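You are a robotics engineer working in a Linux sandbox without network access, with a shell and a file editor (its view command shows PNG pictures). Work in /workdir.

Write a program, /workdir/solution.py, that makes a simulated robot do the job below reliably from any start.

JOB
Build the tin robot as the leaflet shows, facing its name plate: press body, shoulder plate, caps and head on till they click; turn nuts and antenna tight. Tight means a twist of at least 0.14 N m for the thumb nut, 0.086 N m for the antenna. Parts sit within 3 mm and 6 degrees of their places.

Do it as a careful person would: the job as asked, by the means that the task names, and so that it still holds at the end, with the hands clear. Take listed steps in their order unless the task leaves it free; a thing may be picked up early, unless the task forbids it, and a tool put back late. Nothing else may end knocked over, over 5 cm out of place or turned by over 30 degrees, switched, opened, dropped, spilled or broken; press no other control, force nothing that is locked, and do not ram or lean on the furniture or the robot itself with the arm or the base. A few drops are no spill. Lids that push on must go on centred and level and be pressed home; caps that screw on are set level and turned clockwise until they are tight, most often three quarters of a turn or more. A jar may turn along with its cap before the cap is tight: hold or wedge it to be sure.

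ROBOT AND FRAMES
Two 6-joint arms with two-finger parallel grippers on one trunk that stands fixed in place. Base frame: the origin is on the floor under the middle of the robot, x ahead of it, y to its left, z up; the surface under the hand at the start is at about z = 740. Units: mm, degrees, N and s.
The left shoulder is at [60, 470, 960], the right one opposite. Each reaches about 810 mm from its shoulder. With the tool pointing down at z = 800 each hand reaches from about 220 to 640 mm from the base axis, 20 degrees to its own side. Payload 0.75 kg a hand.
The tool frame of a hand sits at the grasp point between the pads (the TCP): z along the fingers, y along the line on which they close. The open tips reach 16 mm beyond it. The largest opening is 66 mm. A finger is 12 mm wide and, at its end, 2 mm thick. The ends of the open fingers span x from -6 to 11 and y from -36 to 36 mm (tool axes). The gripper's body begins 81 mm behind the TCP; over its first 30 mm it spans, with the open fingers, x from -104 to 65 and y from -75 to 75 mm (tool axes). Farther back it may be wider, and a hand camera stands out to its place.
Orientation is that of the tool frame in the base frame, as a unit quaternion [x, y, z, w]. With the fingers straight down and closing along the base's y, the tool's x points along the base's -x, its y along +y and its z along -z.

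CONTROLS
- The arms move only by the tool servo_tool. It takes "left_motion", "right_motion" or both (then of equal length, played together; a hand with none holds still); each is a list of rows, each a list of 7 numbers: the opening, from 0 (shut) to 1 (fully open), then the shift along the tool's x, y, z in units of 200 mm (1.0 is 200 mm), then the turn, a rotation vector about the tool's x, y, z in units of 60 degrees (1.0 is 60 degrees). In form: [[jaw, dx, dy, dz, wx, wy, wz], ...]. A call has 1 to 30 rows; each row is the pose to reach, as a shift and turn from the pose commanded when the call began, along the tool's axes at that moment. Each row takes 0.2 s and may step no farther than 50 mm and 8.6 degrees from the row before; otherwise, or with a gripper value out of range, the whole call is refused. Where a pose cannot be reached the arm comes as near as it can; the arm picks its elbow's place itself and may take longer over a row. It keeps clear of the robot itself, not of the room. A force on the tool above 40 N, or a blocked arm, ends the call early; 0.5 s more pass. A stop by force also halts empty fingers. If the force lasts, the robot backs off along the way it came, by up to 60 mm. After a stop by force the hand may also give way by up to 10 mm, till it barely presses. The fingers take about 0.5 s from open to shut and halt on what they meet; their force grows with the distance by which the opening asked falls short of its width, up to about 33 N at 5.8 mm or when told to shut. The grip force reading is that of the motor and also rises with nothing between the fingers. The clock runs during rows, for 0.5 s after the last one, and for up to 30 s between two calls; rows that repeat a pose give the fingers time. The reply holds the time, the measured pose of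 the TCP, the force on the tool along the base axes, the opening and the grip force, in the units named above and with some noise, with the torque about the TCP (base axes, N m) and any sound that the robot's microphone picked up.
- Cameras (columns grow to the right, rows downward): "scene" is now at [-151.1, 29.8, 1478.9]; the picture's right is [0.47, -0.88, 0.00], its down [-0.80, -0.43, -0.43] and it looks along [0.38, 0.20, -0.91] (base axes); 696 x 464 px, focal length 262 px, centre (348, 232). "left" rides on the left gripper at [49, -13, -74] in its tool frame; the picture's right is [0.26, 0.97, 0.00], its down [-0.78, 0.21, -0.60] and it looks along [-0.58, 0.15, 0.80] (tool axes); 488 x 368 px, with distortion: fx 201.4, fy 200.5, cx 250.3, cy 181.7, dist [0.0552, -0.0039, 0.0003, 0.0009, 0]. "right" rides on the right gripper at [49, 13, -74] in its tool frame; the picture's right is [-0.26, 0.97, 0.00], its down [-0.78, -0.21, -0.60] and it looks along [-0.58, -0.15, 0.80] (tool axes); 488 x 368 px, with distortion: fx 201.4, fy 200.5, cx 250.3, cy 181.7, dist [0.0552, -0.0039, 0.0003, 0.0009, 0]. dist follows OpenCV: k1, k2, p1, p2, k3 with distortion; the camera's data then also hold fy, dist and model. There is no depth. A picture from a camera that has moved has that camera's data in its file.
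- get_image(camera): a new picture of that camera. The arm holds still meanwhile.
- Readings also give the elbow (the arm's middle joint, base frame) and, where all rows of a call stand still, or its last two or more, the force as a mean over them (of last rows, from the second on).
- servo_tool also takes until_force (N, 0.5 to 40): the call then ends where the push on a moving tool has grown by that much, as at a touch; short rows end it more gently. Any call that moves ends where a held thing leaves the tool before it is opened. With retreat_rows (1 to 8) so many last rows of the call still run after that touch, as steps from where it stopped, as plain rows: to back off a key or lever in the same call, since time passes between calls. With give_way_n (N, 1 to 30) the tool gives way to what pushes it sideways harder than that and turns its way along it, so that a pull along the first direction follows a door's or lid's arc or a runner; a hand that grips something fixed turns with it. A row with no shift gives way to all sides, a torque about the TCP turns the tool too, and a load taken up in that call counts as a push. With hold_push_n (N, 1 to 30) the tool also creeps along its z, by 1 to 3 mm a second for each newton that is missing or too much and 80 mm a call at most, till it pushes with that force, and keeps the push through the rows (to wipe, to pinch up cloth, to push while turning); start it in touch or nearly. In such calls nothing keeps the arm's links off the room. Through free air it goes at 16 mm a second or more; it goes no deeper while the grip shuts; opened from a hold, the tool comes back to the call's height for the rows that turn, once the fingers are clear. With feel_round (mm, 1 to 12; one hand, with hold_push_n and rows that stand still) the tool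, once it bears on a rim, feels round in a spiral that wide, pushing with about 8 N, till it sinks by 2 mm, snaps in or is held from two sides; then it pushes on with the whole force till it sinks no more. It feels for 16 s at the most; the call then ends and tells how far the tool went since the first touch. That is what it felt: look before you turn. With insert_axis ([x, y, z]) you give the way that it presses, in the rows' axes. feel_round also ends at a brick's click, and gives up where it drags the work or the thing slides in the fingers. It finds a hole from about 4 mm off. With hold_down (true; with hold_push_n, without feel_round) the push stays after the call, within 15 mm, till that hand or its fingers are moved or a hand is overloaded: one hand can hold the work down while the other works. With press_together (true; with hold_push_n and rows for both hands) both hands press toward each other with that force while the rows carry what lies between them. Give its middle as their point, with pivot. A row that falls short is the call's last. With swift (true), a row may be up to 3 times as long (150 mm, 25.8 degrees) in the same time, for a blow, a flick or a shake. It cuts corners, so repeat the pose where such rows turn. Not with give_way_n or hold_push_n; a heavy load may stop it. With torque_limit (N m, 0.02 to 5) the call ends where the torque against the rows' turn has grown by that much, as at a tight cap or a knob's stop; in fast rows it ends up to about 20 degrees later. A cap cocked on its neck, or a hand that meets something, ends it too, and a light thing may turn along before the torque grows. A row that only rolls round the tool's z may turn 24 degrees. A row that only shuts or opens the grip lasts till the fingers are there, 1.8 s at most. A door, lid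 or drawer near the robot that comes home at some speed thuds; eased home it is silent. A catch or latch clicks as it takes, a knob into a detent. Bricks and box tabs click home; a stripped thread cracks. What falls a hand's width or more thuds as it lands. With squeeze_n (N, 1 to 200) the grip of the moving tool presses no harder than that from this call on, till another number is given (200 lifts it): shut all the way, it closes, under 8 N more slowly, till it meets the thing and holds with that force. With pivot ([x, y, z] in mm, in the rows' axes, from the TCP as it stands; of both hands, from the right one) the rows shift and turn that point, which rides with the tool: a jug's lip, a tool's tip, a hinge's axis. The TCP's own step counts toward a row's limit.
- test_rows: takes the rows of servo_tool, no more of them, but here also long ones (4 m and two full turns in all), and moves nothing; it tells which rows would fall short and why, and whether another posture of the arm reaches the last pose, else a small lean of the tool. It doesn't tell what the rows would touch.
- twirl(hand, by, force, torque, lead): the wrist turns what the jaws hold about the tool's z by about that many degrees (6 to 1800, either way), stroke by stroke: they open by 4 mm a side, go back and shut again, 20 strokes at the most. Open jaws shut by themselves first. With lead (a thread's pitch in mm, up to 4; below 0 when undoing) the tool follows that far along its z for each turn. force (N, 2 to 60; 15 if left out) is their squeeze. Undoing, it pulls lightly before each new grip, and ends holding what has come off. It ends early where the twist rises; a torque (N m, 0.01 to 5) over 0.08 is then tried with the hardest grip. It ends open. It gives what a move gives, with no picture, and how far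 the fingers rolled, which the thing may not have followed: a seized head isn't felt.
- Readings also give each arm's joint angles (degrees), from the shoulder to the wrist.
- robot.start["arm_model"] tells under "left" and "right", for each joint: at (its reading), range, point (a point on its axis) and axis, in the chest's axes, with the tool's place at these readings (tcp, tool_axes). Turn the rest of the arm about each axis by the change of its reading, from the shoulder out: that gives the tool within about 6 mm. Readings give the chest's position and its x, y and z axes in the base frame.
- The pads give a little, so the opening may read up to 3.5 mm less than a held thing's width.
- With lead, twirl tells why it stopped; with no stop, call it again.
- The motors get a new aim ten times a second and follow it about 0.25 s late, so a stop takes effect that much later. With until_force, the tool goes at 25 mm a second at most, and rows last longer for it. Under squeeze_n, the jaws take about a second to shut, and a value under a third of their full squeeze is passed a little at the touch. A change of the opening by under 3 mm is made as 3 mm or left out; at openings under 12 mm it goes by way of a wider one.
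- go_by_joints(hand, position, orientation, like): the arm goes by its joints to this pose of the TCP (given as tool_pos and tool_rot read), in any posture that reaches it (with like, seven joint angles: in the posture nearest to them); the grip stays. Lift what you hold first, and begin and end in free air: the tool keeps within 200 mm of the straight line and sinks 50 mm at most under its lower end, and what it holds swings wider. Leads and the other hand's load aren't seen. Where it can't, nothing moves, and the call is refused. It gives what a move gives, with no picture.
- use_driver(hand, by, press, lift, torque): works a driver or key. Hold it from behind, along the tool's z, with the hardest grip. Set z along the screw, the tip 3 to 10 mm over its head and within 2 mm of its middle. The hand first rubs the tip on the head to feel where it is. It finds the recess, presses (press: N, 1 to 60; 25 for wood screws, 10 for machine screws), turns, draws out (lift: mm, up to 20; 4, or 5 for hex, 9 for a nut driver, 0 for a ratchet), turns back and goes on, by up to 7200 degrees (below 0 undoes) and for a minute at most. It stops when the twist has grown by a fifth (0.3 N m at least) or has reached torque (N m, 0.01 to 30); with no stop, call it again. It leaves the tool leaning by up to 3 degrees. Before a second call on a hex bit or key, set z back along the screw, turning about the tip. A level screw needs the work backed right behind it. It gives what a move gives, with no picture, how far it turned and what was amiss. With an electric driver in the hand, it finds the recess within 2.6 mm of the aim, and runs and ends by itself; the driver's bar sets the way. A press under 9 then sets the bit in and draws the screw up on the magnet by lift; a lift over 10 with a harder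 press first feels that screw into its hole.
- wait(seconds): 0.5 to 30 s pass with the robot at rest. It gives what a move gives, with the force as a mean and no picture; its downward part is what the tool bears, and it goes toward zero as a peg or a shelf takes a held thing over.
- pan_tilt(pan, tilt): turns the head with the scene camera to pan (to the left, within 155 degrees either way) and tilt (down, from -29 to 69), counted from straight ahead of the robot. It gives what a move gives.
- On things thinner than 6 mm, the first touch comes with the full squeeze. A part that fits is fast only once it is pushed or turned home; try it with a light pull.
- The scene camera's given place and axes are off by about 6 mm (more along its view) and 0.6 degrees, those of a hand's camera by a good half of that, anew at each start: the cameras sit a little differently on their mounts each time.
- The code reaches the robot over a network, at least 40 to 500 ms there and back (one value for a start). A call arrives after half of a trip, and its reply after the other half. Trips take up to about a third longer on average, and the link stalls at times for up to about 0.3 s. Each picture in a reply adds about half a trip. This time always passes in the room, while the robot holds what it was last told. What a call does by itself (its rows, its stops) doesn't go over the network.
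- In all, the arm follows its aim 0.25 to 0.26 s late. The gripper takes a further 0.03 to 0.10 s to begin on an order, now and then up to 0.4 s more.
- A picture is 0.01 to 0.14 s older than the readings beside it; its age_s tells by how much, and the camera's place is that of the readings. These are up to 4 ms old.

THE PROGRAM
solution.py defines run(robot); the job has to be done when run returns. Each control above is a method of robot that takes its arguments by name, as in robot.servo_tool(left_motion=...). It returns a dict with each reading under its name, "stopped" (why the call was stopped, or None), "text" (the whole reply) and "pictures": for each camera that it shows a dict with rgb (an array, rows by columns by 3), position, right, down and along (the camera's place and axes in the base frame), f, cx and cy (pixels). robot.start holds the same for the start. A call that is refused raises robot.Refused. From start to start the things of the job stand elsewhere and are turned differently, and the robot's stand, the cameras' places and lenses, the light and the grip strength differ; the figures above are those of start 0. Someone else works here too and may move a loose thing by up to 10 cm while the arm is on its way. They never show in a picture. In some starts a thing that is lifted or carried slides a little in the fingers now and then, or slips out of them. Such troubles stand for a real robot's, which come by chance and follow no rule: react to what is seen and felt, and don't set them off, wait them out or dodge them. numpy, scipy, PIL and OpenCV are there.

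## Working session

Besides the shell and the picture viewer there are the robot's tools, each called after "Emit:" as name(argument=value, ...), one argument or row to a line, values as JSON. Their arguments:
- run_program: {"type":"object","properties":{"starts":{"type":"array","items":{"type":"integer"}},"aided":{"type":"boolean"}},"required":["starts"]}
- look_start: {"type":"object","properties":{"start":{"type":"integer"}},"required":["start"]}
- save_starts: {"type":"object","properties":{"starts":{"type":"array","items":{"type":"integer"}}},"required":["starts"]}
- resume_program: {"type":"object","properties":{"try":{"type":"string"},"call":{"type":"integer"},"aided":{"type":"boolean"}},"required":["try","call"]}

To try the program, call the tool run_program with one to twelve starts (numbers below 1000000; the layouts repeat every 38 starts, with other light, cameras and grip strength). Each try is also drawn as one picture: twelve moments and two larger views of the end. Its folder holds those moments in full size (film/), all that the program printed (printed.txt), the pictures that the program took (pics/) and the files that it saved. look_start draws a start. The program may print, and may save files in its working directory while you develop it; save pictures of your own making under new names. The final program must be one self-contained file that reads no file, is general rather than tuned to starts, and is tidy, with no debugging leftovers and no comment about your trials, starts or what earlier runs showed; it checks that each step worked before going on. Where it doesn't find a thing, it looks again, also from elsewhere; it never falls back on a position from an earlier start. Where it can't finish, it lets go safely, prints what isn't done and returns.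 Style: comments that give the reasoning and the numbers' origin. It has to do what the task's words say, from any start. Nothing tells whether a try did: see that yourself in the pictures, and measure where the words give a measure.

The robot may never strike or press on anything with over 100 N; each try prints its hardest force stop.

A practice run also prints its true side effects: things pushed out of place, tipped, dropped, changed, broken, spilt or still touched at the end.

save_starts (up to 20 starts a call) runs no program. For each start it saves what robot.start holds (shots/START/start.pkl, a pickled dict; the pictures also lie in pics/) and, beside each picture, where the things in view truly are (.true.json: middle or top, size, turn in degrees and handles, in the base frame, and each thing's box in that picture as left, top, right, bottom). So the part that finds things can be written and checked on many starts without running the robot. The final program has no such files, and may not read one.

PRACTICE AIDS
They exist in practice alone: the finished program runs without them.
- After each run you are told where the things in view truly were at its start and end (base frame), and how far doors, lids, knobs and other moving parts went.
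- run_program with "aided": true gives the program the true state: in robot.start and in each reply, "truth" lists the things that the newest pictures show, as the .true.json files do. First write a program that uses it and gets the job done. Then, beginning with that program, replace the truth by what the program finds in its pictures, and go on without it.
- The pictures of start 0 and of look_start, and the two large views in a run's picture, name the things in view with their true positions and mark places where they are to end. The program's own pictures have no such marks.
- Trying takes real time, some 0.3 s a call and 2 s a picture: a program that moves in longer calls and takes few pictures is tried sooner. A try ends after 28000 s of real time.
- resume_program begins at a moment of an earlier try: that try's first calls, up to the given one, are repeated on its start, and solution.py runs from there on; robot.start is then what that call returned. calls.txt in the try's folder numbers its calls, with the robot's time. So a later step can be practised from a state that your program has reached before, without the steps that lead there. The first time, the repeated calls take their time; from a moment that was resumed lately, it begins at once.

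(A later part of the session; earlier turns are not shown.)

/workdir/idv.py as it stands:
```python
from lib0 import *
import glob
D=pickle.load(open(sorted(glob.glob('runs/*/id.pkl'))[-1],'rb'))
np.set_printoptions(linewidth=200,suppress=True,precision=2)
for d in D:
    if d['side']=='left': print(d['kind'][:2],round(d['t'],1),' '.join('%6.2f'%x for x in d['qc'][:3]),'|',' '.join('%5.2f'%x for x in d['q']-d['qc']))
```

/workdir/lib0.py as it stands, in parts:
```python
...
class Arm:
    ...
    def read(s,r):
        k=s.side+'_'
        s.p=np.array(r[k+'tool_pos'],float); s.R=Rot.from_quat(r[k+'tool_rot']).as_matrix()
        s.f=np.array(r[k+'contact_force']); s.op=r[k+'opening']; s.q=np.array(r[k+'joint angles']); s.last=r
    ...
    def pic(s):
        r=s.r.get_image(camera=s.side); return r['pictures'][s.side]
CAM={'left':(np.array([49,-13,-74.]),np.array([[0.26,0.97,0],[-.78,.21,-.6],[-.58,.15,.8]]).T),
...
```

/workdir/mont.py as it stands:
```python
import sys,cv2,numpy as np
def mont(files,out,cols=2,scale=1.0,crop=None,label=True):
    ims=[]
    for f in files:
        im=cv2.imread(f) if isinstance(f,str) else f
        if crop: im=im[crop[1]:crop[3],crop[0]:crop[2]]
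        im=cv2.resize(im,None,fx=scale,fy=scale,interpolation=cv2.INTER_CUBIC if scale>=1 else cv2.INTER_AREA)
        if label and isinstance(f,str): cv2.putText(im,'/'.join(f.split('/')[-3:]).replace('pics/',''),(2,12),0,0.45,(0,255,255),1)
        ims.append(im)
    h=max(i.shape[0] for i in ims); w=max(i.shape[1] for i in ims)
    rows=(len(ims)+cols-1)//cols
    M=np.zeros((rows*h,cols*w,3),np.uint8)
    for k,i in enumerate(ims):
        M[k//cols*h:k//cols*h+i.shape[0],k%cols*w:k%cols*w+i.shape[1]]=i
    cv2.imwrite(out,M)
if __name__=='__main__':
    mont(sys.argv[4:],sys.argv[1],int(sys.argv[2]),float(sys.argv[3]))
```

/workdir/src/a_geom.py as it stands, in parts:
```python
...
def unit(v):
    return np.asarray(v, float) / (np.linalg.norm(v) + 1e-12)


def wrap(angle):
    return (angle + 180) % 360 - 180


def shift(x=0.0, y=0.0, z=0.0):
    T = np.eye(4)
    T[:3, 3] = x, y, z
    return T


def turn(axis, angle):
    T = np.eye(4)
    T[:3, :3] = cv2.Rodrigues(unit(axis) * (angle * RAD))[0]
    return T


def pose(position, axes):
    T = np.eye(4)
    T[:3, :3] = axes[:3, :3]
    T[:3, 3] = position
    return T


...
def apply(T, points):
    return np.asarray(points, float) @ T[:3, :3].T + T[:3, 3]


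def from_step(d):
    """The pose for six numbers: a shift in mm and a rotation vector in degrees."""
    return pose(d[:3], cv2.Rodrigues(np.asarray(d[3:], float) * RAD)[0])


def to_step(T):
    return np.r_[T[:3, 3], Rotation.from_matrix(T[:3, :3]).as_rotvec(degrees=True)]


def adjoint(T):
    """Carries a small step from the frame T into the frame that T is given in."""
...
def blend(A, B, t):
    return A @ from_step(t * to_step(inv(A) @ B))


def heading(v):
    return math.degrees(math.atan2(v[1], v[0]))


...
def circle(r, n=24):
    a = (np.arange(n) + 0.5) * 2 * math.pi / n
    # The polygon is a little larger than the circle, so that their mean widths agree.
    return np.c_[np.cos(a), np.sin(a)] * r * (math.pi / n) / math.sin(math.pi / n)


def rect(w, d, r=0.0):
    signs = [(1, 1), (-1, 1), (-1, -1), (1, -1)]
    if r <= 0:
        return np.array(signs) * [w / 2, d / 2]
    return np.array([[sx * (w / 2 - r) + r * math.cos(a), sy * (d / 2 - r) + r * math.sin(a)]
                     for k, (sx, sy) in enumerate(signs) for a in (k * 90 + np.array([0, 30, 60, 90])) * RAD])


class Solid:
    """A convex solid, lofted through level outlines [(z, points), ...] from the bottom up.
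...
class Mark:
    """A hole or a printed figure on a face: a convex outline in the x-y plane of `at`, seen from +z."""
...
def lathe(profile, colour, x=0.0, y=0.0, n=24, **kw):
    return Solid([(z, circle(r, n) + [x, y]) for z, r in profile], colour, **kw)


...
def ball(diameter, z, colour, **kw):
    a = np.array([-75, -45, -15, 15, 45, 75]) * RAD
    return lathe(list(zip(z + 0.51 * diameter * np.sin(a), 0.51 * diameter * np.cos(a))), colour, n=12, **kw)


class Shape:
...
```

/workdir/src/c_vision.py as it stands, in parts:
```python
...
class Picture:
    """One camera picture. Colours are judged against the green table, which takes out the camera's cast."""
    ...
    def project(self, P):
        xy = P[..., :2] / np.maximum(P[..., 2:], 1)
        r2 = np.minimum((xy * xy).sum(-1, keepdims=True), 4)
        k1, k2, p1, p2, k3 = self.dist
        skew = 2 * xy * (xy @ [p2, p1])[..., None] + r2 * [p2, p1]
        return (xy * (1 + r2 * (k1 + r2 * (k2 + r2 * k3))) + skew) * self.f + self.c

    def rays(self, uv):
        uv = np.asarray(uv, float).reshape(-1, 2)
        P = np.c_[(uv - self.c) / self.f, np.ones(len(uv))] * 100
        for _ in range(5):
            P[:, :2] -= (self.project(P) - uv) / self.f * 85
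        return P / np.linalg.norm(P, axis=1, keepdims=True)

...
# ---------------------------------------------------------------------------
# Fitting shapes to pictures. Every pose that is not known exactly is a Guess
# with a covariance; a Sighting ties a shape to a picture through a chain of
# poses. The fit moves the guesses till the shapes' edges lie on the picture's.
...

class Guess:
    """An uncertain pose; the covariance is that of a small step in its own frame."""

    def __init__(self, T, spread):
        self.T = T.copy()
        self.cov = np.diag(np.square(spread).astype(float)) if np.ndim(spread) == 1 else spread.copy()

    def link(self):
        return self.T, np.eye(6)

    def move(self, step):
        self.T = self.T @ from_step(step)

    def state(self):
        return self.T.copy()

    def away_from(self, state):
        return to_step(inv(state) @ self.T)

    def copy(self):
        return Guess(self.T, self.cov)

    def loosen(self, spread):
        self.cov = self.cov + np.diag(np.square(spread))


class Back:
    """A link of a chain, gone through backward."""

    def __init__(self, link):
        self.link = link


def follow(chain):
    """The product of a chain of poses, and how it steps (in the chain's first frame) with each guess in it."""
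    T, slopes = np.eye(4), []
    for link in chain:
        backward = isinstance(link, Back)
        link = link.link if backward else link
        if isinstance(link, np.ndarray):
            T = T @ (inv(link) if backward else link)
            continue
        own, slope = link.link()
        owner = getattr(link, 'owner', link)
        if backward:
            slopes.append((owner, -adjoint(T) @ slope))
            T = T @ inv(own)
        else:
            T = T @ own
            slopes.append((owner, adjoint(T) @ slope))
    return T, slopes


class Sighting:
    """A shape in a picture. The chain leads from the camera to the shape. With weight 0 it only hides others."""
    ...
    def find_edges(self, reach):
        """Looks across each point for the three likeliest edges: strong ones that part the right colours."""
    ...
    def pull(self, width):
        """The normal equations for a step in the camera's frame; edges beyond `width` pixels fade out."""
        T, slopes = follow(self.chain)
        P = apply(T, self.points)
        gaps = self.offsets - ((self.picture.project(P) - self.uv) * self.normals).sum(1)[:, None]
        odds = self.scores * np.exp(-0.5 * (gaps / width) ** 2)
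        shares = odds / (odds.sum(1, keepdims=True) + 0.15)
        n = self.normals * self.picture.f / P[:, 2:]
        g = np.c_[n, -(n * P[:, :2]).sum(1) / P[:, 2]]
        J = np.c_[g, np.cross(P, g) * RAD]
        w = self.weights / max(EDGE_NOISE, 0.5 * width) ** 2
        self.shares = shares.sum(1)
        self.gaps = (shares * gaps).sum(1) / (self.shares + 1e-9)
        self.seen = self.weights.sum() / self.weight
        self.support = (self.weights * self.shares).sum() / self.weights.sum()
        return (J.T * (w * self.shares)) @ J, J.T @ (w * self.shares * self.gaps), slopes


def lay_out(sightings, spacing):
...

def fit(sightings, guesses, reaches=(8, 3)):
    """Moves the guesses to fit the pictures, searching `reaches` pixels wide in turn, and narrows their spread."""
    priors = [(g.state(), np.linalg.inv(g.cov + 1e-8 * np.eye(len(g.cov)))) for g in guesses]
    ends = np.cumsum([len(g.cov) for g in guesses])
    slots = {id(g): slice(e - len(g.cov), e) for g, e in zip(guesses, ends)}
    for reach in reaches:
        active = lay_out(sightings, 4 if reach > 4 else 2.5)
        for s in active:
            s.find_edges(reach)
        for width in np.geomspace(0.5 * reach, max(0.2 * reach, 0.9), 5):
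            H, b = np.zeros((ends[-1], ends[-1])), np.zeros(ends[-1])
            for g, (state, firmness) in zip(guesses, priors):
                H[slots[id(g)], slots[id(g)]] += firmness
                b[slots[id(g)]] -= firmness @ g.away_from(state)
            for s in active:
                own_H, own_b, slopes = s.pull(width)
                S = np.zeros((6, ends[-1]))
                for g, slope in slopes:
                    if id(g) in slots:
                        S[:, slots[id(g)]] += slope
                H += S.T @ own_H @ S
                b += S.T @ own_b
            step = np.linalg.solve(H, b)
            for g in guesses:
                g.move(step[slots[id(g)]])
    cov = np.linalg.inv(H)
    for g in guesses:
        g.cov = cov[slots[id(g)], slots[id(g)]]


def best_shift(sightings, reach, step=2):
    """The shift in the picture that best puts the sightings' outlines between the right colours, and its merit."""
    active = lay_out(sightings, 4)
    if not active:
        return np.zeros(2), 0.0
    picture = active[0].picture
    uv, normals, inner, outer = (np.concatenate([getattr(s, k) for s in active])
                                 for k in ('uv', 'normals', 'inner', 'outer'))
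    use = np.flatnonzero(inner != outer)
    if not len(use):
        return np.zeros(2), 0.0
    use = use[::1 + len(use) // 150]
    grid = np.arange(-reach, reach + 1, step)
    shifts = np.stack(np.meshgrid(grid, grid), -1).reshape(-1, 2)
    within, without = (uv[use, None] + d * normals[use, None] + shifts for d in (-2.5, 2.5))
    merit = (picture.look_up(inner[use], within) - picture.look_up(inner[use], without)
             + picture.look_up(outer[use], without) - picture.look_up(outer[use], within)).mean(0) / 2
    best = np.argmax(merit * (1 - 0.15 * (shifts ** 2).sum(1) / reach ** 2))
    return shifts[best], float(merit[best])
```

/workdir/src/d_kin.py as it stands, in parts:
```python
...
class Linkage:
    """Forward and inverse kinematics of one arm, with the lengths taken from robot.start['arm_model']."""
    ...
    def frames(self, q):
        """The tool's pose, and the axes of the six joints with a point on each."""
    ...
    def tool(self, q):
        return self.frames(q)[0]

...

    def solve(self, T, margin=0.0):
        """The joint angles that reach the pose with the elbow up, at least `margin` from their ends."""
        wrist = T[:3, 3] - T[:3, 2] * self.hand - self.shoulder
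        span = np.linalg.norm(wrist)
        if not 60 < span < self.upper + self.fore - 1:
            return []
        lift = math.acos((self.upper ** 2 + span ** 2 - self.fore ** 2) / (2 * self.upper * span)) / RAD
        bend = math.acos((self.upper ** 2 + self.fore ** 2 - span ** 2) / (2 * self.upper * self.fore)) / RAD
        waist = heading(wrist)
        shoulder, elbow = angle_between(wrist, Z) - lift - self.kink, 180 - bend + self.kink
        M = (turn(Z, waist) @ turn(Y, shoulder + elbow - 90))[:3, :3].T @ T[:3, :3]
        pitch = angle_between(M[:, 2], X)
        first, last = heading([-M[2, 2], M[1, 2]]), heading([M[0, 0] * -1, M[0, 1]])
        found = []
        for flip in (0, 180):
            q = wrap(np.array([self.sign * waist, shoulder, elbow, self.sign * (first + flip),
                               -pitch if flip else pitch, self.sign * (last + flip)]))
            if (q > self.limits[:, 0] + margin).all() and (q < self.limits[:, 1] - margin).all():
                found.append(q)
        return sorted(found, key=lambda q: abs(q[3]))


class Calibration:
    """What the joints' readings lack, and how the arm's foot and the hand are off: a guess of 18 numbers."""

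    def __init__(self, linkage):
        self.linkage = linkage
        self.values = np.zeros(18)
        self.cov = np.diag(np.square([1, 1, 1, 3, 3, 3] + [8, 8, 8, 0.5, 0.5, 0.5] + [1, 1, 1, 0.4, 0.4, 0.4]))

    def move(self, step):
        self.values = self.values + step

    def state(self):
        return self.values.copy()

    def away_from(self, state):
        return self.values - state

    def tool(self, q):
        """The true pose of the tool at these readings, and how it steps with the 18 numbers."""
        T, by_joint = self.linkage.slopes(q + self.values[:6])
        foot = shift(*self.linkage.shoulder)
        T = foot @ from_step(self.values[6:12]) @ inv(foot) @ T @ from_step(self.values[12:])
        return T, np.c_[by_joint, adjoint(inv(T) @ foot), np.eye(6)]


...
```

View /workdir/v/a.png

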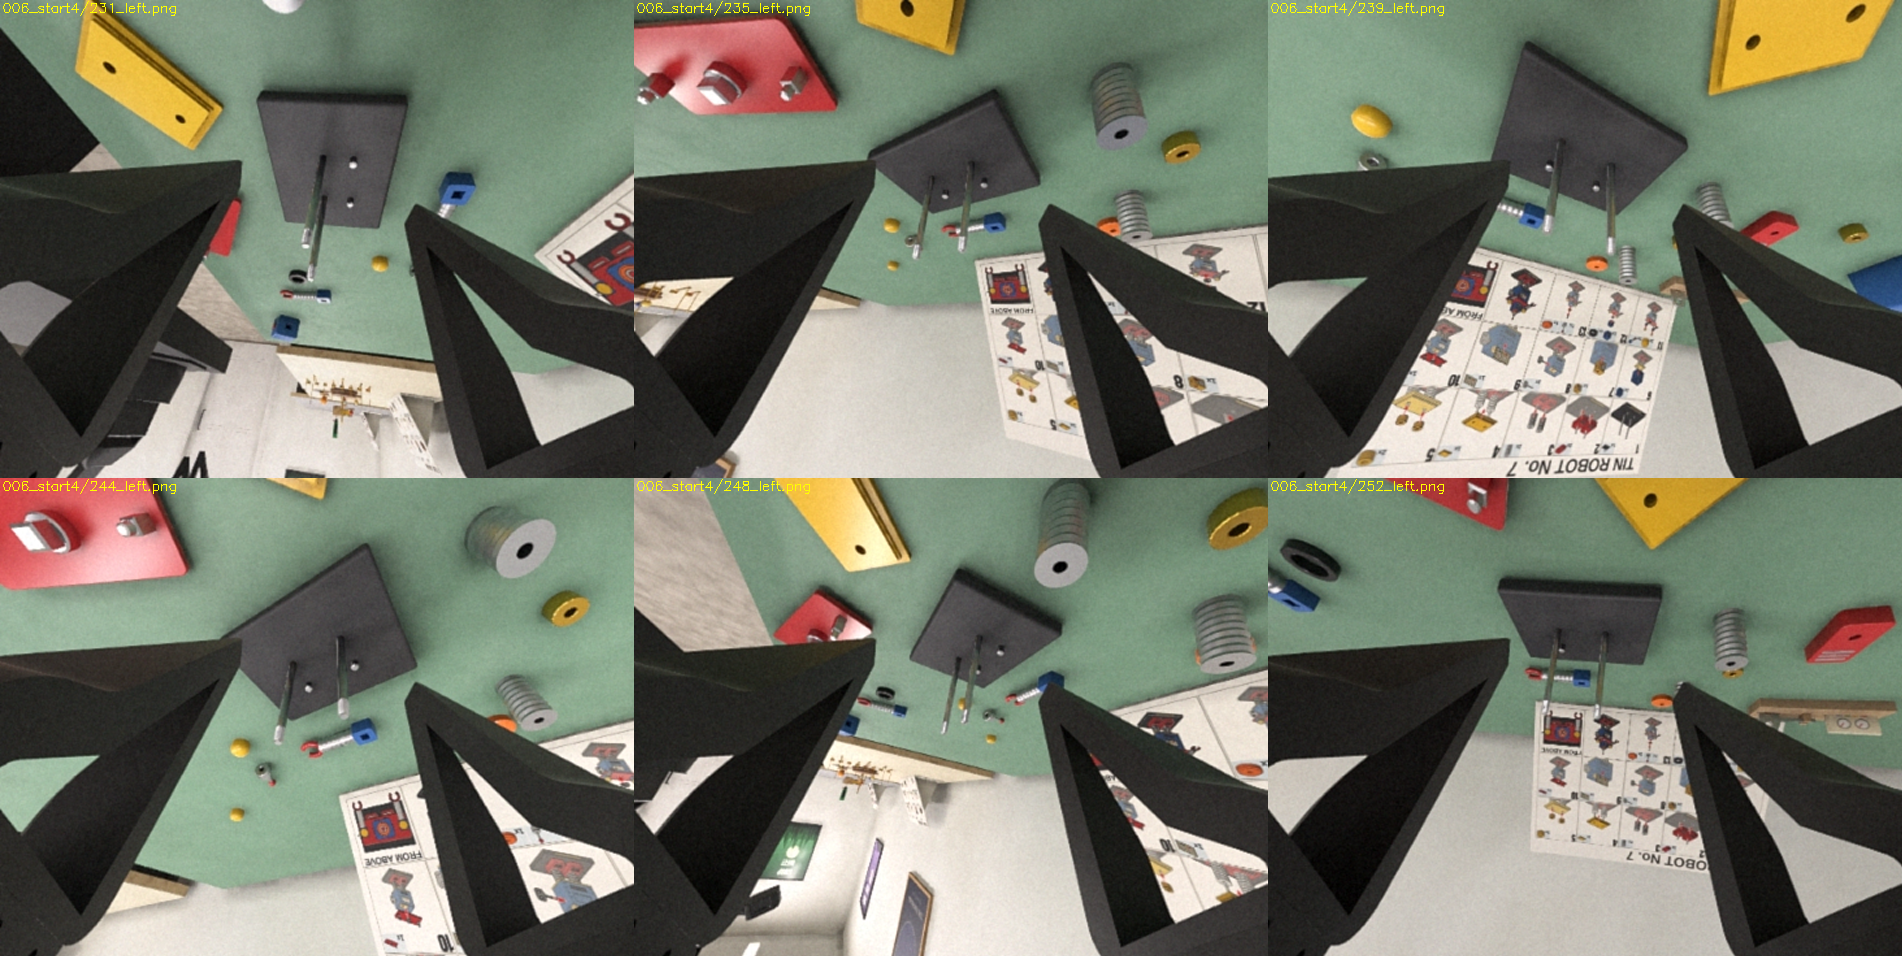

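```bash
cd /workdir && mkdir -p old && cp -r src old/src0 && mv ba*.py ba*.pkl fin?.py id2.py idv.py kin1.py tab.py vw*.py old/ && python - <<'E'
import re
s=open('src/c_vision.py').read()
a=s.index('class Guess:'); b=s.index('class Back:')
s=s[:a]+'''class Guess:
    """An uncertain pose. Its errors are small steps in its own frame."""

    def __init__(self, T):
        self.value = T.copy()

    def link(self):
        return self.value, np.eye(6)

    def move(self, step):
        self.value = self.value @ from_step(step)

    def away_from(self, value):
        return to_step(inv(value) @ self.value)


'''+s[b:]
s=s.replace('''        owner = getattr(link, 'owner', link)
''','').replace('slopes.append((owner, -adjoint','slopes.append((link, -adjoint').replace('slopes.append((owner, adjoint','slopes.append((link, adjoint')
s=s.replace('''        J = np.c_[g, np.cross(P, g) * RAD]
''','''        # The last three columns stand for errors that all points share: a swollen outline and a small shift.
        J = np.c_[g, np.cross(P, g) * RAD, np.full(len(P), SWELL), self.normals * SLIDE]
''')
s=s.replace('''        return (J.T * (w * self.shares)) @ J, J.T @ (w * self.shares * self.gaps), slopes
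''','''        H, b = (J.T * (w * self.shares)) @ J, J.T @ (w * self.shares * self.gaps)
        shared = H[:6, 6:] @ np.linalg.inv(H[6:, 6:] + np.eye(3))
        return H[:6, :6] - shared @ H[6:, :6], b[:6] - shared @ b[6:], slopes
''')
a=s.index('def fit('); b=s.index('def best_shift')
s=s[:a]+'''class Belief:
    """A set of guesses with their joint covariance: a Kalman filter whose measurements are pictures."""

    def __init__(self, *pairs):
        self.slots, self.cov = {}, np.zeros((0, 0))
        for guess, spread in pairs:
            self.add(guess, spread)

    def add(self, guess, spread):
        self.slots[guess] = len(self.cov) + np.arange(len(spread))
        self.cov = np.pad(self.cov, (0, len(spread)))
        self.loosen(guess, spread)
        return guess

    def drop(self, guess):
        gone = self.slots.pop(guess, None)
        if gone is not None:
            self.cov = np.delete(np.delete(self.cov, gone, 0), gone, 1)
            self.slots = {g: k - len(gone) * (k[0] > gone[0]) for g, k in self.slots.items()}

    def loosen(self, guess, spread, keep=1.0):
        """Scales what is known of the guess by `keep` and adds fresh doubt."""
        k = self.slots[guess]
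        self.cov[k] *= np.reshape(keep, (-1, 1))
        self.cov[:, k] *= keep
        self.cov[k, k] += np.square(spread) + 1e-8

    def rows(self, slopes):
        S = np.zeros((6, len(self.cov)))
        for guess, slope in slopes:
            if guess in self.slots:
                S[:, self.slots[guess]] += slope
        return S

    def doubt(self, chain):
        """The covariance of a chain's product, as a step in its last frame."""
        T, slopes = follow(chain)
        S = adjoint(inv(T)) @ self.rows(slopes)
        return S @ self.cov @ S.T

    def save(self):
        return {g: g.value for g in self.slots}, dict(self.slots), self.cov.copy()

    def restore(self, saved):
        for guess, value in saved[0].items():
            guess.value = value
        self.slots, self.cov = dict(saved[1]), saved[2].copy()

    def fit(self, sightings, reaches):
        """Moves the guesses to fit the pictures, searching `reaches` pixels wide in turn.

        Returns how far they moved, in standard deviations."""
        before, firmness = {g: g.value for g in self.slots}, np.linalg.inv(self.cov)
        for reach in reaches:
            active = lay_out(sightings, 4 if reach > 4 else 2.5)
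            for s in active:
                s.find_edges(reach)
            for width in np.geomspace(0.5 * reach, max(0.2 * reach, 0.9), 4):
                away = np.concatenate([g.away_from(value) for g, value in before.items()])
                H, b = firmness.copy(), -firmness @ away
                for s in active:
                    own_H, own_b, slopes = s.pull(width)
                    S = self.rows(slopes)
                    H += S.T @ own_H @ S
                    b += S.T @ own_b
                step = np.linalg.solve(H, b)
                for guess, k in self.slots.items():
                    guess.move(step[k])
        self.cov = np.linalg.inv(H)
        self.cov = (self.cov + self.cov.T) / 2
        return math.sqrt((away + step) @ firmness @ (away + step))

    def pin(self, chain, T, spread):
        """Takes it as measured that the chain's product is T, to within the spread."""
        now, slopes = follow(chain)
        S = adjoint(inv(now)) @ self.rows(slopes)
        gain = self.cov @ S.T @ np.linalg.inv(S @ self.cov @ S.T + np.diag(np.square(spread)))
        step = gain @ to_step(inv(now) @ T)
        for guess, k in self.slots.items():
            guess.move(step[k])
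        self.cov = self.cov - gain @ S @ self.cov


'''+s[b:]
s=s.replace('''# Fitting shapes to pictures. Every pose that is not known exactly is a Guess
# with a covariance; a Sighting ties''','''# Fitting shapes to pictures. Every pose that is not known exactly is a Guess
# in a Belief; a Sighting ties''')
open('src/c_vision.py','w').write(s)

s=open('src/d_kin.py').read()
a=s.index('class Calibration:')
s=s[:a]+'''class TrueTool:
    """The true pose of a tool, as a guess of 24 numbers: what the six joints' readings lack, how the arm's
    foot and the hand are off, and a small rest that holds only near the present posture."""

    SPREAD = [1, 1, 1, 3, 3, 3] + [8, 8, 8, 0.5, 0.5, 0.5] + [1, 1, 1, 0.4, 0.4, 0.4] + [0.6, 0.6, 0.6, 0.2, 0.2, 0.2]

    def __init__(self, linkage):
        self.linkage = linkage
        self.value = np.zeros(24)
        self.q = self.known = None

    def move(self, step):
        self.value = self.value + step

    def away_from(self, value):
        return self.value - value

    def at(self, q):
        """The true pose of the tool at these readings, and how it steps with the 24 numbers."""
        T, by_joint = self.linkage.slopes(q + self.value[:6])
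        foot = shift(*self.linkage.shoulder)
        T = foot @ from_step(self.value[6:12]) @ inv(foot) @ T @ from_step(self.value[12:18] + self.value[18:])
        return T, np.c_[by_joint, adjoint(inv(T) @ foot), np.eye(6), np.eye(6)]

    def link(self):
        if self.known is None or self.known[0] is not self.value or self.known[1] is not self.q:
            self.known = self.value, self.q, self.at(self.q)
        return self.known[2]

    def readings(self, T, margin=0.0):
        """The joint readings at which the true tool has this pose."""
        foot = shift(*self.linkage.shoulder)
        T = foot @ inv(from_step(self.value[6:12])) @ inv(foot) @ T @ inv(from_step(self.value[12:18] + self.value[18:]))
        found = [q - self.value[:6] for q in self.linkage.solve(T)]
        low, high = self.linkage.limits.T
        return [q for q in found if (q > low + margin).all() and (q < high - margin).all()]
'''
s=s.replace('''    def solve(self, T, margin=0.0):
        """The joint angles that reach the pose with the elbow up, at least `margin` from their ends."""''','''    def solve(self, T):
        """The joint angles that reach the pose with the elbow up: one set for each way that the wrist can bend."""''')
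s=s.replace('''            q = wrap(np.array([self.sign * waist, shoulder, elbow, self.sign * (first + flip),
                               -pitch if flip else pitch, self.sign * (last + flip)]))
            if (q > self.limits[:, 0] + margin).all() and (q < self.limits[:, 1] - margin).all():
                found.append(q)
''','''            found.append(wrap(np.array([self.sign * waist, shoulder, elbow, self.sign * (first + flip),
                                        -pitch if flip else pitch, self.sign * (last + flip)])))
''')
s=s.replace('''    def solve(self, T):''','''    def sag_and_drag(self, q):
        """How far each joint settles from its command under the arm's weight, and how far friction makes it trail.

        Both are in degrees, and grow with the levers of the elbow, the wrist and the tool about the joint."""
        T, axes, points = self.frames(q)
        masses = np.array([points[2], points[3], T[:3, 3]])
        levers = np.cross(masses[None] - points[:, None], axes[:, None])[..., 2] / 300
        load, elbow_load = levers[1] @ [0.3, 0.5, 0.5], levers[2] @ [0, 0.5, 0.5]
        return (np.array([0, 0.69 * load - 0.1, 0.5 * elbow_load, 1.1 * levers[3, 2], 0.5 * levers[4, 2] + 0.08, 0]),
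                np.array([0.25, 0.23 + 0.3 * abs(load), 0.53, 0.2, 0.2, 0.3]))

    def solve(self, T):''')
open('src/d_kin.py','w').write(s)
E
cat > src/b_parts.py <<'E'


# ---------------------------------------------------------------------------
# The parts, as measured in close pictures. Each frame has its origin in the
# middle of the part's bottom, z up, the robot's front toward -y and its key
# side toward +x. Outlines are up to 0.8 mm under size, as the edges are bevelled.
# ---------------------------------------------------------------------------

TABLE, RED, BLUE, YELLOW, BRASS, ORANGE, BLACK, STEEL, CREAM, WOOD, HOLE, FINGER = range(12)
TABLE_Z = 740.0
PIXEL_CENTRE = 0.5
EDGE_NOISE = 1.0
SWELL, SLIDE = 0.4, 0.15
FRONT, REAR, RIGHT, LEFT, UNDER = turn(X, 90), turn(X, -90), turn(Y, 90), turn(Y, -90), turn(X, 180)
BOTH = (-1, 1)


def hole(diameter, x, y, z, weight=1.0):
    return Mark(circle(diameter / 2, 16), HOLE, shift(x, y, z), weight)


def wall(w, d, z0, z1, x, y):
    return box(w, d, z0, z1, BLUE, x, y, crease=0, outline=0)


def claw():
    a = np.array([-50, -20, 20, 60, 90, 120, 160, 200, 230]) * RAD
    outline = np.c_[np.cos(a), np.sin(a)] * 13.8 + [0, -65.4]
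    return Solid([(5, outline), (11, outline)], RED, crease=0, outline=0.3)


def dome(radius, z0, z1):
    a = np.array([0, 20, 40, 60, 80]) * RAD
    return [(0, radius)] + list(zip(z0 + (z1 - z0) * np.sin(a), radius * np.cos(a)))


def finger(side):
    """A finger with its pad at y = 0, in the tool's axes: a wedge, the bulge of its hinge, and its root."""
    mirror = np.diag([1.0, side, 1, 1])

    def section(x0, x1, y0, y1):
        return np.array([[x1, y1], [x0, y1], [x0, y0], [x1, y0]])

    root = section(-23, 24, 7.3, 25.8)
    return Shape(Solid([(-55, section(-26, 23, 6.8, 31)), (16.2, section(-1.3, 8.6, 0, 1.8))], FINGER, mirror, crease=0),
                 rod(19, 12, 25.8, FINGER, at=mirror @ shift(18, 0, -49.5) @ REAR, n=20, crease=0),
                 Solid([(-85, root), (-55, root)], FINGER, mirror, crease=0, outline=0))


FINGERS = {side: finger(side) for side in BOTH}
PALM = Shape(box(169, 150, -150, -81, FINGER, x=-19.5))
SHAPES = {
    'stand': Shape(box(129.1, 99.2, 2.5, 14.7, BLACK, corner=2, crease=0.3),
                   *[rod(5.6, 15, 100, STEEL, s * 22, 6, n=12) for s in BOTH],
                   *[rod(5.6, 15, 19, STEEL, s * 22, -12, n=12, outline=0.5) for s in BOTH]),
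    'foot': Shape(box(31.4, 56.4, 0.6, 16, RED, corner=4.7), hole(7, 0, 11.6, 16),
                  *[Mark(rect(22, 3), STEEL, shift(0, y, 16.3)) for y in (-9, -15, -21)]),
    'leg': Shape(rod(24, 0.5, 46, STEEL, crease=1), hole(6.7, 0, 0, 46)),
    'hip': Shape(box(80, 56, 0, 4.3, YELLOW, corner=1), box(69, 45.1, 4.3, 11, YELLOW),
                 *[hole(6.7, s * 22, 0, 11) for s in BOTH]),
    'nut': Shape(rod(19.4, 0.4, 14, BRASS), hole(6.5, 0, 0, 14)),
    'body': Shape(box(80, 56, 0, 72, BLUE, corner=3, hides=False), wall(74, 50, 26, 29, 0, 0),
                  *[wall(78, 3, 0, 72, 0, s * 26.4) for s in BOTH], *[wall(3, 54, 0, 72, s * 38.4, 0) for s in BOTH],
                  Mark(rect(12.6, 12.6), BRASS, shift(40, 3.6, 47.5) @ RIGHT),
                  Mark(rect(72.7, 49.5), BLUE, shift(0, 0, 72), 0.5), Mark(rect(72.7, 49.5), BLUE, UNDER, 0.5)),
    'motor': Shape(box(35.2, 25.3, 0.2, 34, BRASS), Mark(np.array([[2, -6], [14.2, 0], [2, 6]]), RED, shift(0, 0, 34)),
                   Mark(rect(5.7, 5.7), HOLE, shift(17.7, 0, 18.5) @ RIGHT)),
    'key': Shape(box(25.4, 36, -1.9, 1.9, STEEL, corner=9.4, at=FRONT), box(42, 3.6, -1.8, 1.8, STEEL, x=-33.7)),
    'panel': Shape(box(55.8, 3.8, 0, 35.2, CREAM),
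                   *[Mark(circle(6.5, 16), CREAM, shift(s * 9.7, -2, 22.4) @ FRONT, 0.5) for s in BOTH]),
    'rack': Shape(box(149.8, 44, 0, 14, WOOD, corner=1), box(7.5, 13.6, 14, 26.6, WOOD, 12.2, crease=0.2, outline=0.3)),
    'shoulder': Shape(box(124, 56, 6.2, 11.8, RED, corner=5), box(72, 48, 0, 6.2, RED, outline=0.3, crease=0),
                      *[box(8, 8, 11.8, 27.6, STEEL, s * 51) for s in BOTH],
                      *[rod(5.2, 27.6, 35.4, STEEL, s * 51, n=12) for s in BOTH],
                      rod(18.5, 11.8, 21.1, STEEL), box(11.8, 11.8, 21.1, 32.8, STEEL)),
    'arm': Shape(box(20.8, 22.7, 0, 15.8, BLUE, corner=2.8), Mark(rect(8.9, 8.9), HOLE, shift(0, 0, 15.8)),
                 rod(14.3, 11.4, 54, STEEL, at=shift(0, 0, 8) @ FRONT, n=12, outline=0.4, crease=0), claw()),
    'cap': Shape(lathe(dome(10.5, 8.4, 15.8), YELLOW, crease=0)),
    'ring': Shape(rod(29.8, 0.6, 10, BLACK), Mark(circle(10), BLACK, shift(0, 0, 10))),
    'head': Shape(box(47.8, 41.6, 0, 37, BLUE, corner=4.5), rod(5.3, 37, 54.8, STEEL, n=12),
                  *[rod(13.1, 23.9, 26.9, RED, at=shift(0, 0, 20.3) @ side, n=16) for side in (LEFT, RIGHT)],
                  Mark(rect(12.6, 12.6), HOLE, UNDER, 0.5)),
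    'crown': Shape(lathe([(0, 15.7), (8.4, 15.7), (10, 13.8)], ORANGE), hole(6.1, 0, 0, 10)),
    'antenna': Shape(rod(16, 0, 14, STEEL), rod(3, 14, 38, STEEL, n=8, crease=0), ball(9.2, 41, RED),
                     Mark(circle(3, 16), HOLE, UNDER)),
}
E
cat > src/e_arm.py <<'E'


# ---------------------------------------------------------------------------
# Moving an arm. Targets are true poses of the tool; the commands lead them by
# the joints' sag and friction.
# ---------------------------------------------------------------------------

class Trouble(Exception):
    """A step did not go as meant; the message says what was seen or felt."""


def floats(values):
    return np.asarray(values, float).tolist()


class Arm:
    ROW_SHIFT, ROW_TURN = 49.0, 8.4     # Just under what servo_tool allows a row.

    def __init__(self, robot, side, belief):
        self.robot, self.side, self.belief = robot, side, belief
        self.linkage = Linkage(robot.start, side)
        self.tool = belief.add(TrueTool(self.linkage), TrueTool.SPREAD)
        self.take(robot.start)
        picture = Picture(robot.start['pictures'][side])
        self.mount = belief.add(Guess(inv(self.linkage.tool(self.q)) @ picture.read), [2.5, 2.5, 3.5, 0.3, 0.3, 0.3])
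        self.jaw, self.held = 1.0, None
        self.guess_aim()

    @property
    def q(self):
        return self.tool.q

    @property
    def T(self):
        return self.tool.link()[0]

    def take(self, reply):
        """Takes over the readings of a reply."""
        own = {key[len(self.side) + 1:]: value for key, value in reply.items() if key.startswith(self.side + '_')}
        q = np.array([own['joint angles'][k] for k in (0, 1, 3, 4, 5, 6)], float)
        # The joints are read to 0.1 degree, nearly 1 mm at the hand; the tool's pose tells them ten times finer.
        T, slopes = self.linkage.slopes(q)
        gap = to_step(inv(T) @ pose(own['tool_pos'], Rotation.from_quat(own['tool_rot']).as_matrix()))
        q = q + np.linalg.solve(slopes.T @ slopes + np.eye(6), slopes.T @ gap)
        if self.tool.q is not None:
            keep = np.r_[np.ones(18), np.full(6, math.exp(-np.abs(q - self.tool.q).sum() / 150 - 0.002))]
            self.tool.value = self.tool.value * keep
            self.belief.loosen(self.tool, TrueTool.SPREAD * np.sqrt(1 - keep ** 2), keep)
        self.tool.q = q
        self.opening, self.grip_force = own['opening'], own['gripper_force']
        self.force = np.array(own.get('mean force', own['contact_force']), float)
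        self.stopped, self.text = reply['stopped'], reply['text']

    def guess_aim(self):
        """After a call that set its own course, the command is taken to be where the arm would rest."""
        self.aim = self.q - self.linkage.sag_and_drag(self.q)[0]
        self.lean = np.zeros(6)

    def reach(self, T, near=None, margin=1.0):
        """The readings for a true pose, in the posture nearest to `near`."""
        found = self.tool.readings(T, margin)
        if not found:
            raise Trouble('a pose is out of reach of the %s arm' % self.side)
        return min(found, key=lambda q: np.abs(q - (self.q if near is None else near)).sum())

    def swing(self, q):
        """Goes to these readings by the joints. This also makes the command known again."""
        sag, drag = self.linkage.sag_and_drag(q)
        lean = np.clip((q - self.q) / 3, -1, 1)
        aim = q - sag + lean * drag
        T = self.linkage.tool(aim)
        self.take(self.robot.go_by_joints(hand=self.side, position=floats(T[:3, 3]), like=floats(np.insert(aim, 2, 0)),
                                          orientation=floats(Rotation.from_matrix(T[:3, :3]).as_quat())))
        self.aim, self.lean = aim, lean

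    def play(self, aims, jaws=None, **options):
        """Sends one row for each set of joint commands."""
        jaws = np.broadcast_to(self.jaw if jaws is None else jaws, len(aims))
        start = inv(self.linkage.tool(self.aim))
        rows = [floats(np.r_[jaw, to_step(start @ self.linkage.tool(aim)) / np.repeat([200, 60], 3)])
                for jaw, aim in zip(jaws, aims)]
        self.take(self.robot.servo_tool(**{self.side + '_motion': rows}, **options))
        self.aim, self.jaw = aims[-1], jaws[-1]

    def lead(self, path, dead=0.03):
        """The commands that draw the joints along a path of readings."""
        sag, drag = self.linkage.sag_and_drag(self.q)
        bias = np.clip(self.aim + sag - self.lean * drag - self.q, -0.6, 0.6)
        aims, last = [], self.q
        for q in path:
            moving = np.abs(q - last) > dead
            self.lean = np.where(moving, np.sign(q - last), self.lean)
            last = np.where(moving, q, last)
            sag, drag = self.linkage.sag_and_drag(last)
            aims.append(last - sag + self.lean * drag + bias)
        return aims

    def line(self, targets, step):
        """Readings along straight lines through true poses, `step` mm apart."""
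        path, here = [self.q], self.T
        for T in targets:
            span = to_step(inv(here) @ T)
            n = math.ceil(max(np.linalg.norm(span[:3]) / step, np.linalg.norm(span[3:]) / min(6, 1 + step / 3), 1))
            for k in range(1, n + 1):
                path.append(self.reach(blend(here, T, k / n), path[-1]))
            here = T
        return path[1:]

    def glide(self, *targets, step=25.0, jaw=None, rest=0, **options):
        aims = self.lead(self.line(targets, step))
        aims += aims[-1:] * rest
        for k in range(0, len(aims), 30):
            self.play(aims[k:k + 30], jaw, **options)
            if self.stopped:
                break

    def grip(self, jaw, **options):
        self.play([self.aim], jaw, **options)
E
cat > dev.py <<'E'
import glob as _g, pickle, sys, os, time, json
for _f in sorted(_g.glob('/workdir/src/*.py')): exec(compile(open(_f).read(),_f,'exec'))
from mont import mont
np.set_printoptions(linewidth=200,suppress=True,precision=2)
def overlay(sightings,scale=3,crop=True,pad=12,size=None,flip=True):
    pic=sightings[0].picture
    im=cv2.resize(np.clip(pic.rgb[:,:,::-1],0,255).astype(np.uint8),None,fx=scale,fy=scale,interpolation=cv2.INTER_CUBIC)
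    act=lay_out(sightings,2.0); pts=[]
    for s in act:
        s.find_edges(3); s.pull(.9)
        for uv,sh in zip(s.uv,s.shares):
            p=(uv+.5)*scale-.5; pts.append(p)
            cv2.circle(im,(int(p[0]*16),int(p[1]*16)),12,(0,255,0) if sh>.4 else (255,0,255),-1,cv2.LINE_AA,4)
    if crop and pts:
        pts=np.array(pts); lo=pts.min(0); hi=pts.max(0); c=(lo+hi)/2; h=int(max(hi-lo)/2+pad*scale)
        im=cv2.getRectSubPix(im,(2*h,2*h),(round(c[0])-.5,round(c[1])-.5))
    if size: im=cv2.resize(im,(size,int(size*im.shape[0]/im.shape[1])),interpolation=cv2.INTER_AREA if im.shape[1]>size else cv2.INTER_CUBIC)
    return cv2.rotate(im,cv2.ROTATE_180) if flip else im
NAME={'robot stand':'stand','robot foot':'foot','robot leg':'leg','hip plate':'hip','spring motor':'motor','chest panel':'panel','winding key':'key','robot arm':'arm','neck ring':'ring','crown disc':'crown','thumb nut':'nut','robot body':'body','shoulder plate':'shoulder','robot head':'head','shoulder cap':'cap','antenna':'antenna'}
def truth_pose(t):
    n=NAME[t['name']]; T=shift(*t['centre'])@turn(Z,t['yaw'])@turn(X,t['tilt'])@shift(*-SHAPES[n].centre)
    if n not in('panel','key') and t['foot_top_z'][0]<742:
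        T[2,3]+=740-(apply(T,SHAPES[n].vertices)[:,2].min() if t['tilt']>45 else T[2,3])
    return n,T
E
python -c "
from dev import *
import collections
c=collections.Counter()
for f in __import__('glob').glob('shots/*/pics/*.true.json'):
    for t in json.load(open(f))['things']: c[(t['name'],tuple(t['size']),t['tilt'])]+=1
for k,v in sorted(c.items()): print(k,v)
"
```

```text
('chest panel', (56.0, 4.0, 35.0), 0) 114
('crown disc', (32.0, 30.0, 10.0), 0) 114
('hip plate', (80.0, 56.0, 11.0), 0) 114
('neck ring', (30.0, 30.0, 10.0), 0) 114
('robot arm', (33.0, 89.0, 16.0), 0) 228
('robot body', (80.0, 56.0, 72.0), 90) 114
('robot foot', (32.0, 57.0, 16.0), 0) 228
('robot leg', (24.0, 24.0, 46.0), 0) 228
('robot stand', (130.0, 100.0, 100.0), 0) 114
('shoulder plate', (124.0, 56.0, 36.0), 0) 3
('spring motor', (36.0, 26.0, 34.0), 0) 114
('thumb nut', (20.0, 20.0, 14.0), 0) 225
('winding key', (68.0, 4.0, 38.0), 0) 114
```

```bash
cd /workdir && cat > src/f_scene.py <<'E'


# ---------------------------------------------------------------------------
# What the program knows of the table: its parts and both arms.
# ---------------------------------------------------------------------------

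def downward(point, yaw=0.0, pitch=0.0):
    """A tool pointing down with its camera behind it as it faces `yaw`; `pitch` swings the fingers ahead."""
    return shift(*point) @ turn(Z, yaw) @ turn(Y, 180 - pitch)


class Part:
    def __init__(self, kind):
        self.kind, self.shape = kind, SHAPES[kind]
        self.guess, self.chain = None, []

    @property
    def T(self):
        return follow(self.chain)[0]

    @property
    def centre(self):
        return apply(self.T, self.shape.centre)


class Scene:
    def __init__(self, robot):
        self.robot, self.belief, self.parts = robot, Belief(), []
        self.left, self.right = self.arms = [Arm(robot, side, self.belief) for side in ('left', 'right')]
        self.tints = {}
        for arm in self.arms:
            picture = Picture(robot.start['pictures'][arm.side])
            self.belief.fit(self.fingers(picture, arm, arm, 1.0), (14, 8, 4, 2))

    def put(self, part, before, T, spread, after=()):
        """Gives the part a new guess T, between two pieces of a chain."""
        self.belief.drop(part.guess)
        part.guess = self.belief.add(Guess(T), spread)
        part.chain = [*before, part.guess, *after]
        if part not in self.parts:
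            self.parts.append(part)

    def picture(self, arm):
        picture = Picture(self.robot.get_image(camera=arm.side)['pictures'][arm.side], self.tints.get(arm.side))
        self.tints[arm.side] = picture.table_tint
        return picture

    def fingers(self, picture, viewer, arm, weight=0.0):
        chain = [Back(viewer.mount)] + ([] if arm is viewer else [Back(viewer.tool), arm.tool])
        return [Sighting(picture, FINGERS[s], chain + [shift(0, s * arm.opening / 2, 0)], weight) for s in BOTH]

    def sightings(self, picture, viewer, wanted):
        """The wanted parts as the viewer's camera should see them, followed by all that may hide them."""
        eye = [Back(viewer.mount), Back(viewer.tool)]
        found = [Sighting(picture, p.shape, eye + p.chain) for p in wanted]
        for part in self.parts:
            if part not in wanted and any(np.linalg.norm(part.centre - w.centre) < part.shape.radius + w.shape.radius + 60
                                          for w in wanted):
                found.append(Sighting(picture, part.shape, eye + part.chain, 0.0))
        for arm in self.arms:
            found += self.fingers(picture, viewer, arm)
        return found
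E
cat > xp.py <<'E'
# helpers for experiments
from dev import *
class Rec:
    "wraps the robot: counts calls and logs"
    def __init__(s,robot,n0=0): s.r=robot; s.start=robot.start; s.Refused=robot.Refused; s.n=n0; s.truth=robot.start.get('truth'); s.log=open('log.txt','a'); s.last=robot.start
    def __getattr__(s,k):
        f=getattr(s.r,k)
        def call(**kw):
            r=f(**kw); s.n+=1; s.last=r
            if r.get('truth'): s.truth=r['truth']
            t=r['text']; s.log.write('#%d %s %s\n%s\n'%(s.n,k,{a:(b if 'motion' not in a else len(b)) for a,b in kw.items()},t if k!='get_image' else '')); s.log.flush()
            return r
        return call
import pickle as _p
class _P(_p.Pickler):
    def persistent_id(s,o):
        if isinstance(o,Rec): return 'robot'
        for k,v in SHAPES.items():
            if o is v: return 'shape:'+k
class _U(_p.Unpickler):
    def persistent_load(s,i): return s.robot if i=='robot' else SHAPES[i[6:]]
def save(obj,robot,tag=''):
    _P(open('ck_%d.pkl'%robot.n,'wb')).dump((robot.n,obj)); print('checkpoint',robot.n,tag)
def load(path,robot):
    u=_U(open('/workdir/runs/'+path,'rb')); u.robot=robot; n,obj=u.load()
    if robot: robot.n=n
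    return obj
def aim_at(arm,target,R,dist,uv=(0,-.3)):
    m=arm.mount.value; return pose(np.asarray(target)-R[:3,:3]@apply(m,unit([*uv,1])*dist),R)
def look(sc,arm,parts,reaches=(8,4,2),search=0,tag='',fingers=0):
    pic=sc.picture(arm); S=sc.sightings(pic,arm,parts); extra=''
    if search:
        sh,merit=best_shift(S,search,2); s=S[0]; c=apply(s.T,s.shape.centre); r=pic.rays(pic.project(c)+sh)[0]*np.linalg.norm(c)
        ch=s.chain+[shift(*s.shape.centre)]; T=follow(ch)[0]; T2=pose(r,T); sv=sc.belief.save()
        sc.belief.pin(ch,T2,[2,2,2,99,99,99]); sc.belief.cov=sv[2]; extra='shift %s %.2f'%(sh,merit)
    m=sc.belief.fit(S,reaches)
    print(sc.robot.n,'look',arm.side,tag,' '.join('%s %.2f/%d'%(p.kind,s.support,s.seen) for p,s in zip(parts,S)),'moved %.1f'%m,extra)
    cv2.imwrite('ov_%03d.png'%sc.robot.n,overlay(S,2,False,flip=False))
    return S
def table_part(sc,kind,near):
    c=[truth_pose(t) for t in sc.robot.truth if NAME.get(t['name'])==kind]; T=min((T for n,T in c),key=lambda T:np.linalg.norm(T[:2,3]-near))
    p=Part(kind); c=apply(T,p.shape.centre); G=shift(c[0],c[1],740)@turn(Z,heading(T[:3,0])); sc.put(p,[],G,[3,3,.2,.1,.1,3],[inv(G)@T]); return p
def err(arm,T): return np.r_[arm.T[:3,3]-T[:3,3],T[:3,:3]@to_step(inv(T)@arm.T)[3:]]
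def settle(arm,T,tol=.5,n=4,quiet=False):
    for k in range(n):
        e=err(arm,T)
        if not quiet: print('   err',e,arm.reach(T)-arm.q)
        if np.linalg.norm(e[:2])<tol and abs(e[2])<2*tol: return
        arm.play(arm.lead([arm.reach(T)],dead=np.array([.04,.04,.06,.15,.15,.3])))
    if not quiet: print('   err',err(arm,T))
E
cat > solution.py <<'E'
import sys; sys.path.insert(0,'/workdir')
from xp import *
def run(robot):
    robot=Rec(robot); sc=Scene(robot); L,R=sc.arms
    R.swing(R.reach(downward([250,-420,1000])))
    st=table_part(sc,'stand',[473,48]); c=st.centre
    for k,(yaw,pitch,d) in enumerate([(-45,5,260),(-45,5,190),(0,0,190),(-100,0,190),(-60,25,190),(30,0,200)]):
        T=aim_at(L,c,downward(c,yaw,pitch),d,(0,-.25))
        try: L.swing(L.reach(T))
        except Trouble as e: print(e,yaw); continue
        print(err(L,T)); look(sc,L,[st],(12,8,4,2),search=40 if k<4 else 0)
    print(L.tool.value, st.T[:3,3], heading(st.T[:3,0]))
    # grip both rods: closing axis along the stand's x
    G=st.T@shift(0,6,60); yaw=heading(st.T[:3,0])-90; yaw=wrap(yaw) if abs(wrap(yaw+45))<90 else wrap(yaw+180)
    T=downward(G[:3,3],yaw,15)@shift(-3.5,0,-10)
    L.swing(L.reach(shift(0,0,75)@T)); look(sc,L,[st]); 
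    T=downward((st.T@shift(0,6,45))[:3,3],yaw,15)@shift(-3.5,0,-10)
    L.glide(T); settle(L,T); look(sc,L,[st]); save((sc,st,T),robot)
    L.grip(0); print(L.opening,L.grip_force,L.force); look(sc,L,[st])
    L.glide(shift(0,0,15)@T,step=5,rest=3); print(L.stopped,L.force,err(L,T)); sc.picture(L); print(robot.truth[0])
    L.glide(shift(-60,60,15)@T,step=8,rest=3); print(L.stopped,L.force,err(L,T)); sc.picture(L); print(robot.truth[0])
    L.glide(shift(-60,60,0)@T,step=5); L.grip(1); L.glide(shift(-60,60,100)@T); sc.picture(L)
E
```

```text
(no output)
```

Emit:
run_program(
  starts=[4],
  aided=true,
)

```text
start 4: the program ran to its end; ended at 39 s after 31 calls; force stops 0; side effects: none; picture: runs/009_start4/film.png
truly, at the start (base frame, mm): robot stand middle [473.0, 48.0, 790.0], turned 89.0 degrees; robot foot middle [609.0, 535.0, 748.0], turned 17.0 degrees; robot leg middle [460.0, 176.0, 763.0], turned -55.0 degrees; robot foot middle [472.0, 274.0, 748.0], turned 100.0 degrees; robot leg middle [596.0, 176.0, 763.0], turned -75.0 degrees; hip plate middle [346.0, 111.0, 745.0], turned -47.0 degrees; spring motor middle [315.0, 293.0, 757.0], turned 157.0 degrees; chest panel middle [631.0, 401.0, 761.0], turned -84.0 degrees; winding key middle [639.0, 328.0, 763.0], turned -84.0 degrees; robot arm middle [423.0, -224.0, 748.0], turned -83.0 degrees; robot arm middle [579.0, 4.0, 748.0], turned -1.0 degrees; neck ring middle [418.0, -162.0, 745.0], turned -12.0 degrees; crown disc middle [647.0, 157.0, 745.0], turned -103.0 degrees; thumb nut middle [406.0, 301.0, 747.0], turned 54.0 degrees; thumb nut middle [534.0, 212.0, 747.0], turned -36.0 degrees; robot body middle [440.0, 504.0, 768.0], turned 105.0 degrees
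truly, at the end (base frame, mm): robot stand middle [413.0, 110.0, 790.0], turned 92.0 degrees; robot foot middle [609.0, 535.0, 748.0], turned 17.0 degrees; robot leg middle [456.0, 190.0, 763.0], turned -66.0 degrees; robot foot middle [472.0, 274.0, 748.0], turned 100.0 degrees; robot leg middle [596.0, 176.0, 763.0], turned -75.0 degrees; hip plate middle [312.0, 119.0, 745.0], turned -36.0 degrees; spring motor middle [315.0, 293.0, 757.0], turned 157.0 degrees; chest panel middle [631.0, 401.0, 761.0], turned -84.0 degrees; winding key middle [639.0, 328.0, 763.0], turned -84.0 degrees; robot arm middle [423.0, -224.0, 748.0], turned -83.0 degrees; robot arm middle [579.0, 4.0, 748.0], turned -1.0 degrees; neck ring middle [418.0, -162.0, 745.0], turned -12.0 degrees; crown disc middle [647.0, 157.0, 745.0], turned -103.0 degrees; thumb nut middle [406.0, 301.0, 747.0], turned 54.0 degrees; thumb nut middle [534.0, 212.0, 747.0], turned -36.0 degrees; robot body middle [440.0, 504.0, 768.0], turned 105.0 degrees
[-0.79 -0.4  -0.89 -0.06  0.04  0.02]
3 look left  stand 0.69/144 moved 0.8 shift [-8  2] 0.51
[-2.56 -1.8  -0.25  0.2   0.07 -0.21]
5 look left  stand 0.67/198 moved 1.0 shift [0 0] 0.50
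[ 1.    1.99 -1.3   0.06  0.04  0.31]
7 look left  stand 0.71/169 moved 1.5 shift [-2  0] 0.65
[-0.76  0.18 -3.45  0.22  0.25  0.2 ]
9 look left  stand 0.70/200 moved 1.5 shift [2 2] 0.47
[ 0.1  -0.58  0.34 -0.12  0.04 -0.02]
11 look left  stand 0.62/277 moved 1.4 
[ 0.01  1.85 -3.8   0.39  0.24 -0.29]
13 look left  stand 0.69/185 moved 2.8 
[-0.04  0.52 -0.52 -1.09  1.87  0.21  1.83 -2.13  1.83 -0.22  0.2  -0.03 -0.91  0.62 -0.16  0.07 -0.16 -0.    0.12  0.72  0.66 -0.09  0.01  0.01] [472.9   48.55 740.  ] 89.9319608710705
15 look left  stand 0.65/225 moved 3.7 
   err [-0.57  1.32 -2.21  0.05  0.14 -0.38] [ 0.09  0.07 -0.58 -0.11  0.47  0.43]
   err [-1.14  0.33 -1.31 -0.05  0.12  0.15] [-0.04  0.06 -0.36 -0.07  0.23 -0.21]
   err [-0.54 -0.27  0.11 -0.02  0.08  0.19] [-0.05 -0.01  0.05 -0.06 -0.12 -0.19]
   err [-0.14 -0.57  0.99 -0.09  0.08  0.32] [-0.03 -0.02  0.26 -0.1  -0.28 -0.26]
   err [-0.14 -0.67 -1.09 -0.12 -0.    0.4 ]
21 look left  stand 0.59/466 moved 4.7 
checkpoint 21 
49.7 28.6 [-0.98  0.21  3.37]
23 look left  stand 0.58/401 moved 3.5 
None [  4.01  -4.51 -14.02] [-3.72  3.09  0.17  0.68  1.54 -0.17]
{'name': 'robot stand', 'centre': [469.0, 51.0, 790.0], 'size': [130.0, 100.0, 100.0], 'yaw': 88.0, 'tilt': 0, 'foot_top_z': [740.0, 841.0]}
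None [  7.22  -8.29 -16.07] [-65.26  63.31   2.06   1.46   1.12  -0.27]
{'name': 'robot stand', 'centre': [411.0, 112.0, 792.0], 'size': [130.0, 100.0, 100.0], 'yaw': 92.0, 'tilt': 2, 'foot_top_z': [740.0, 845.0]}
```

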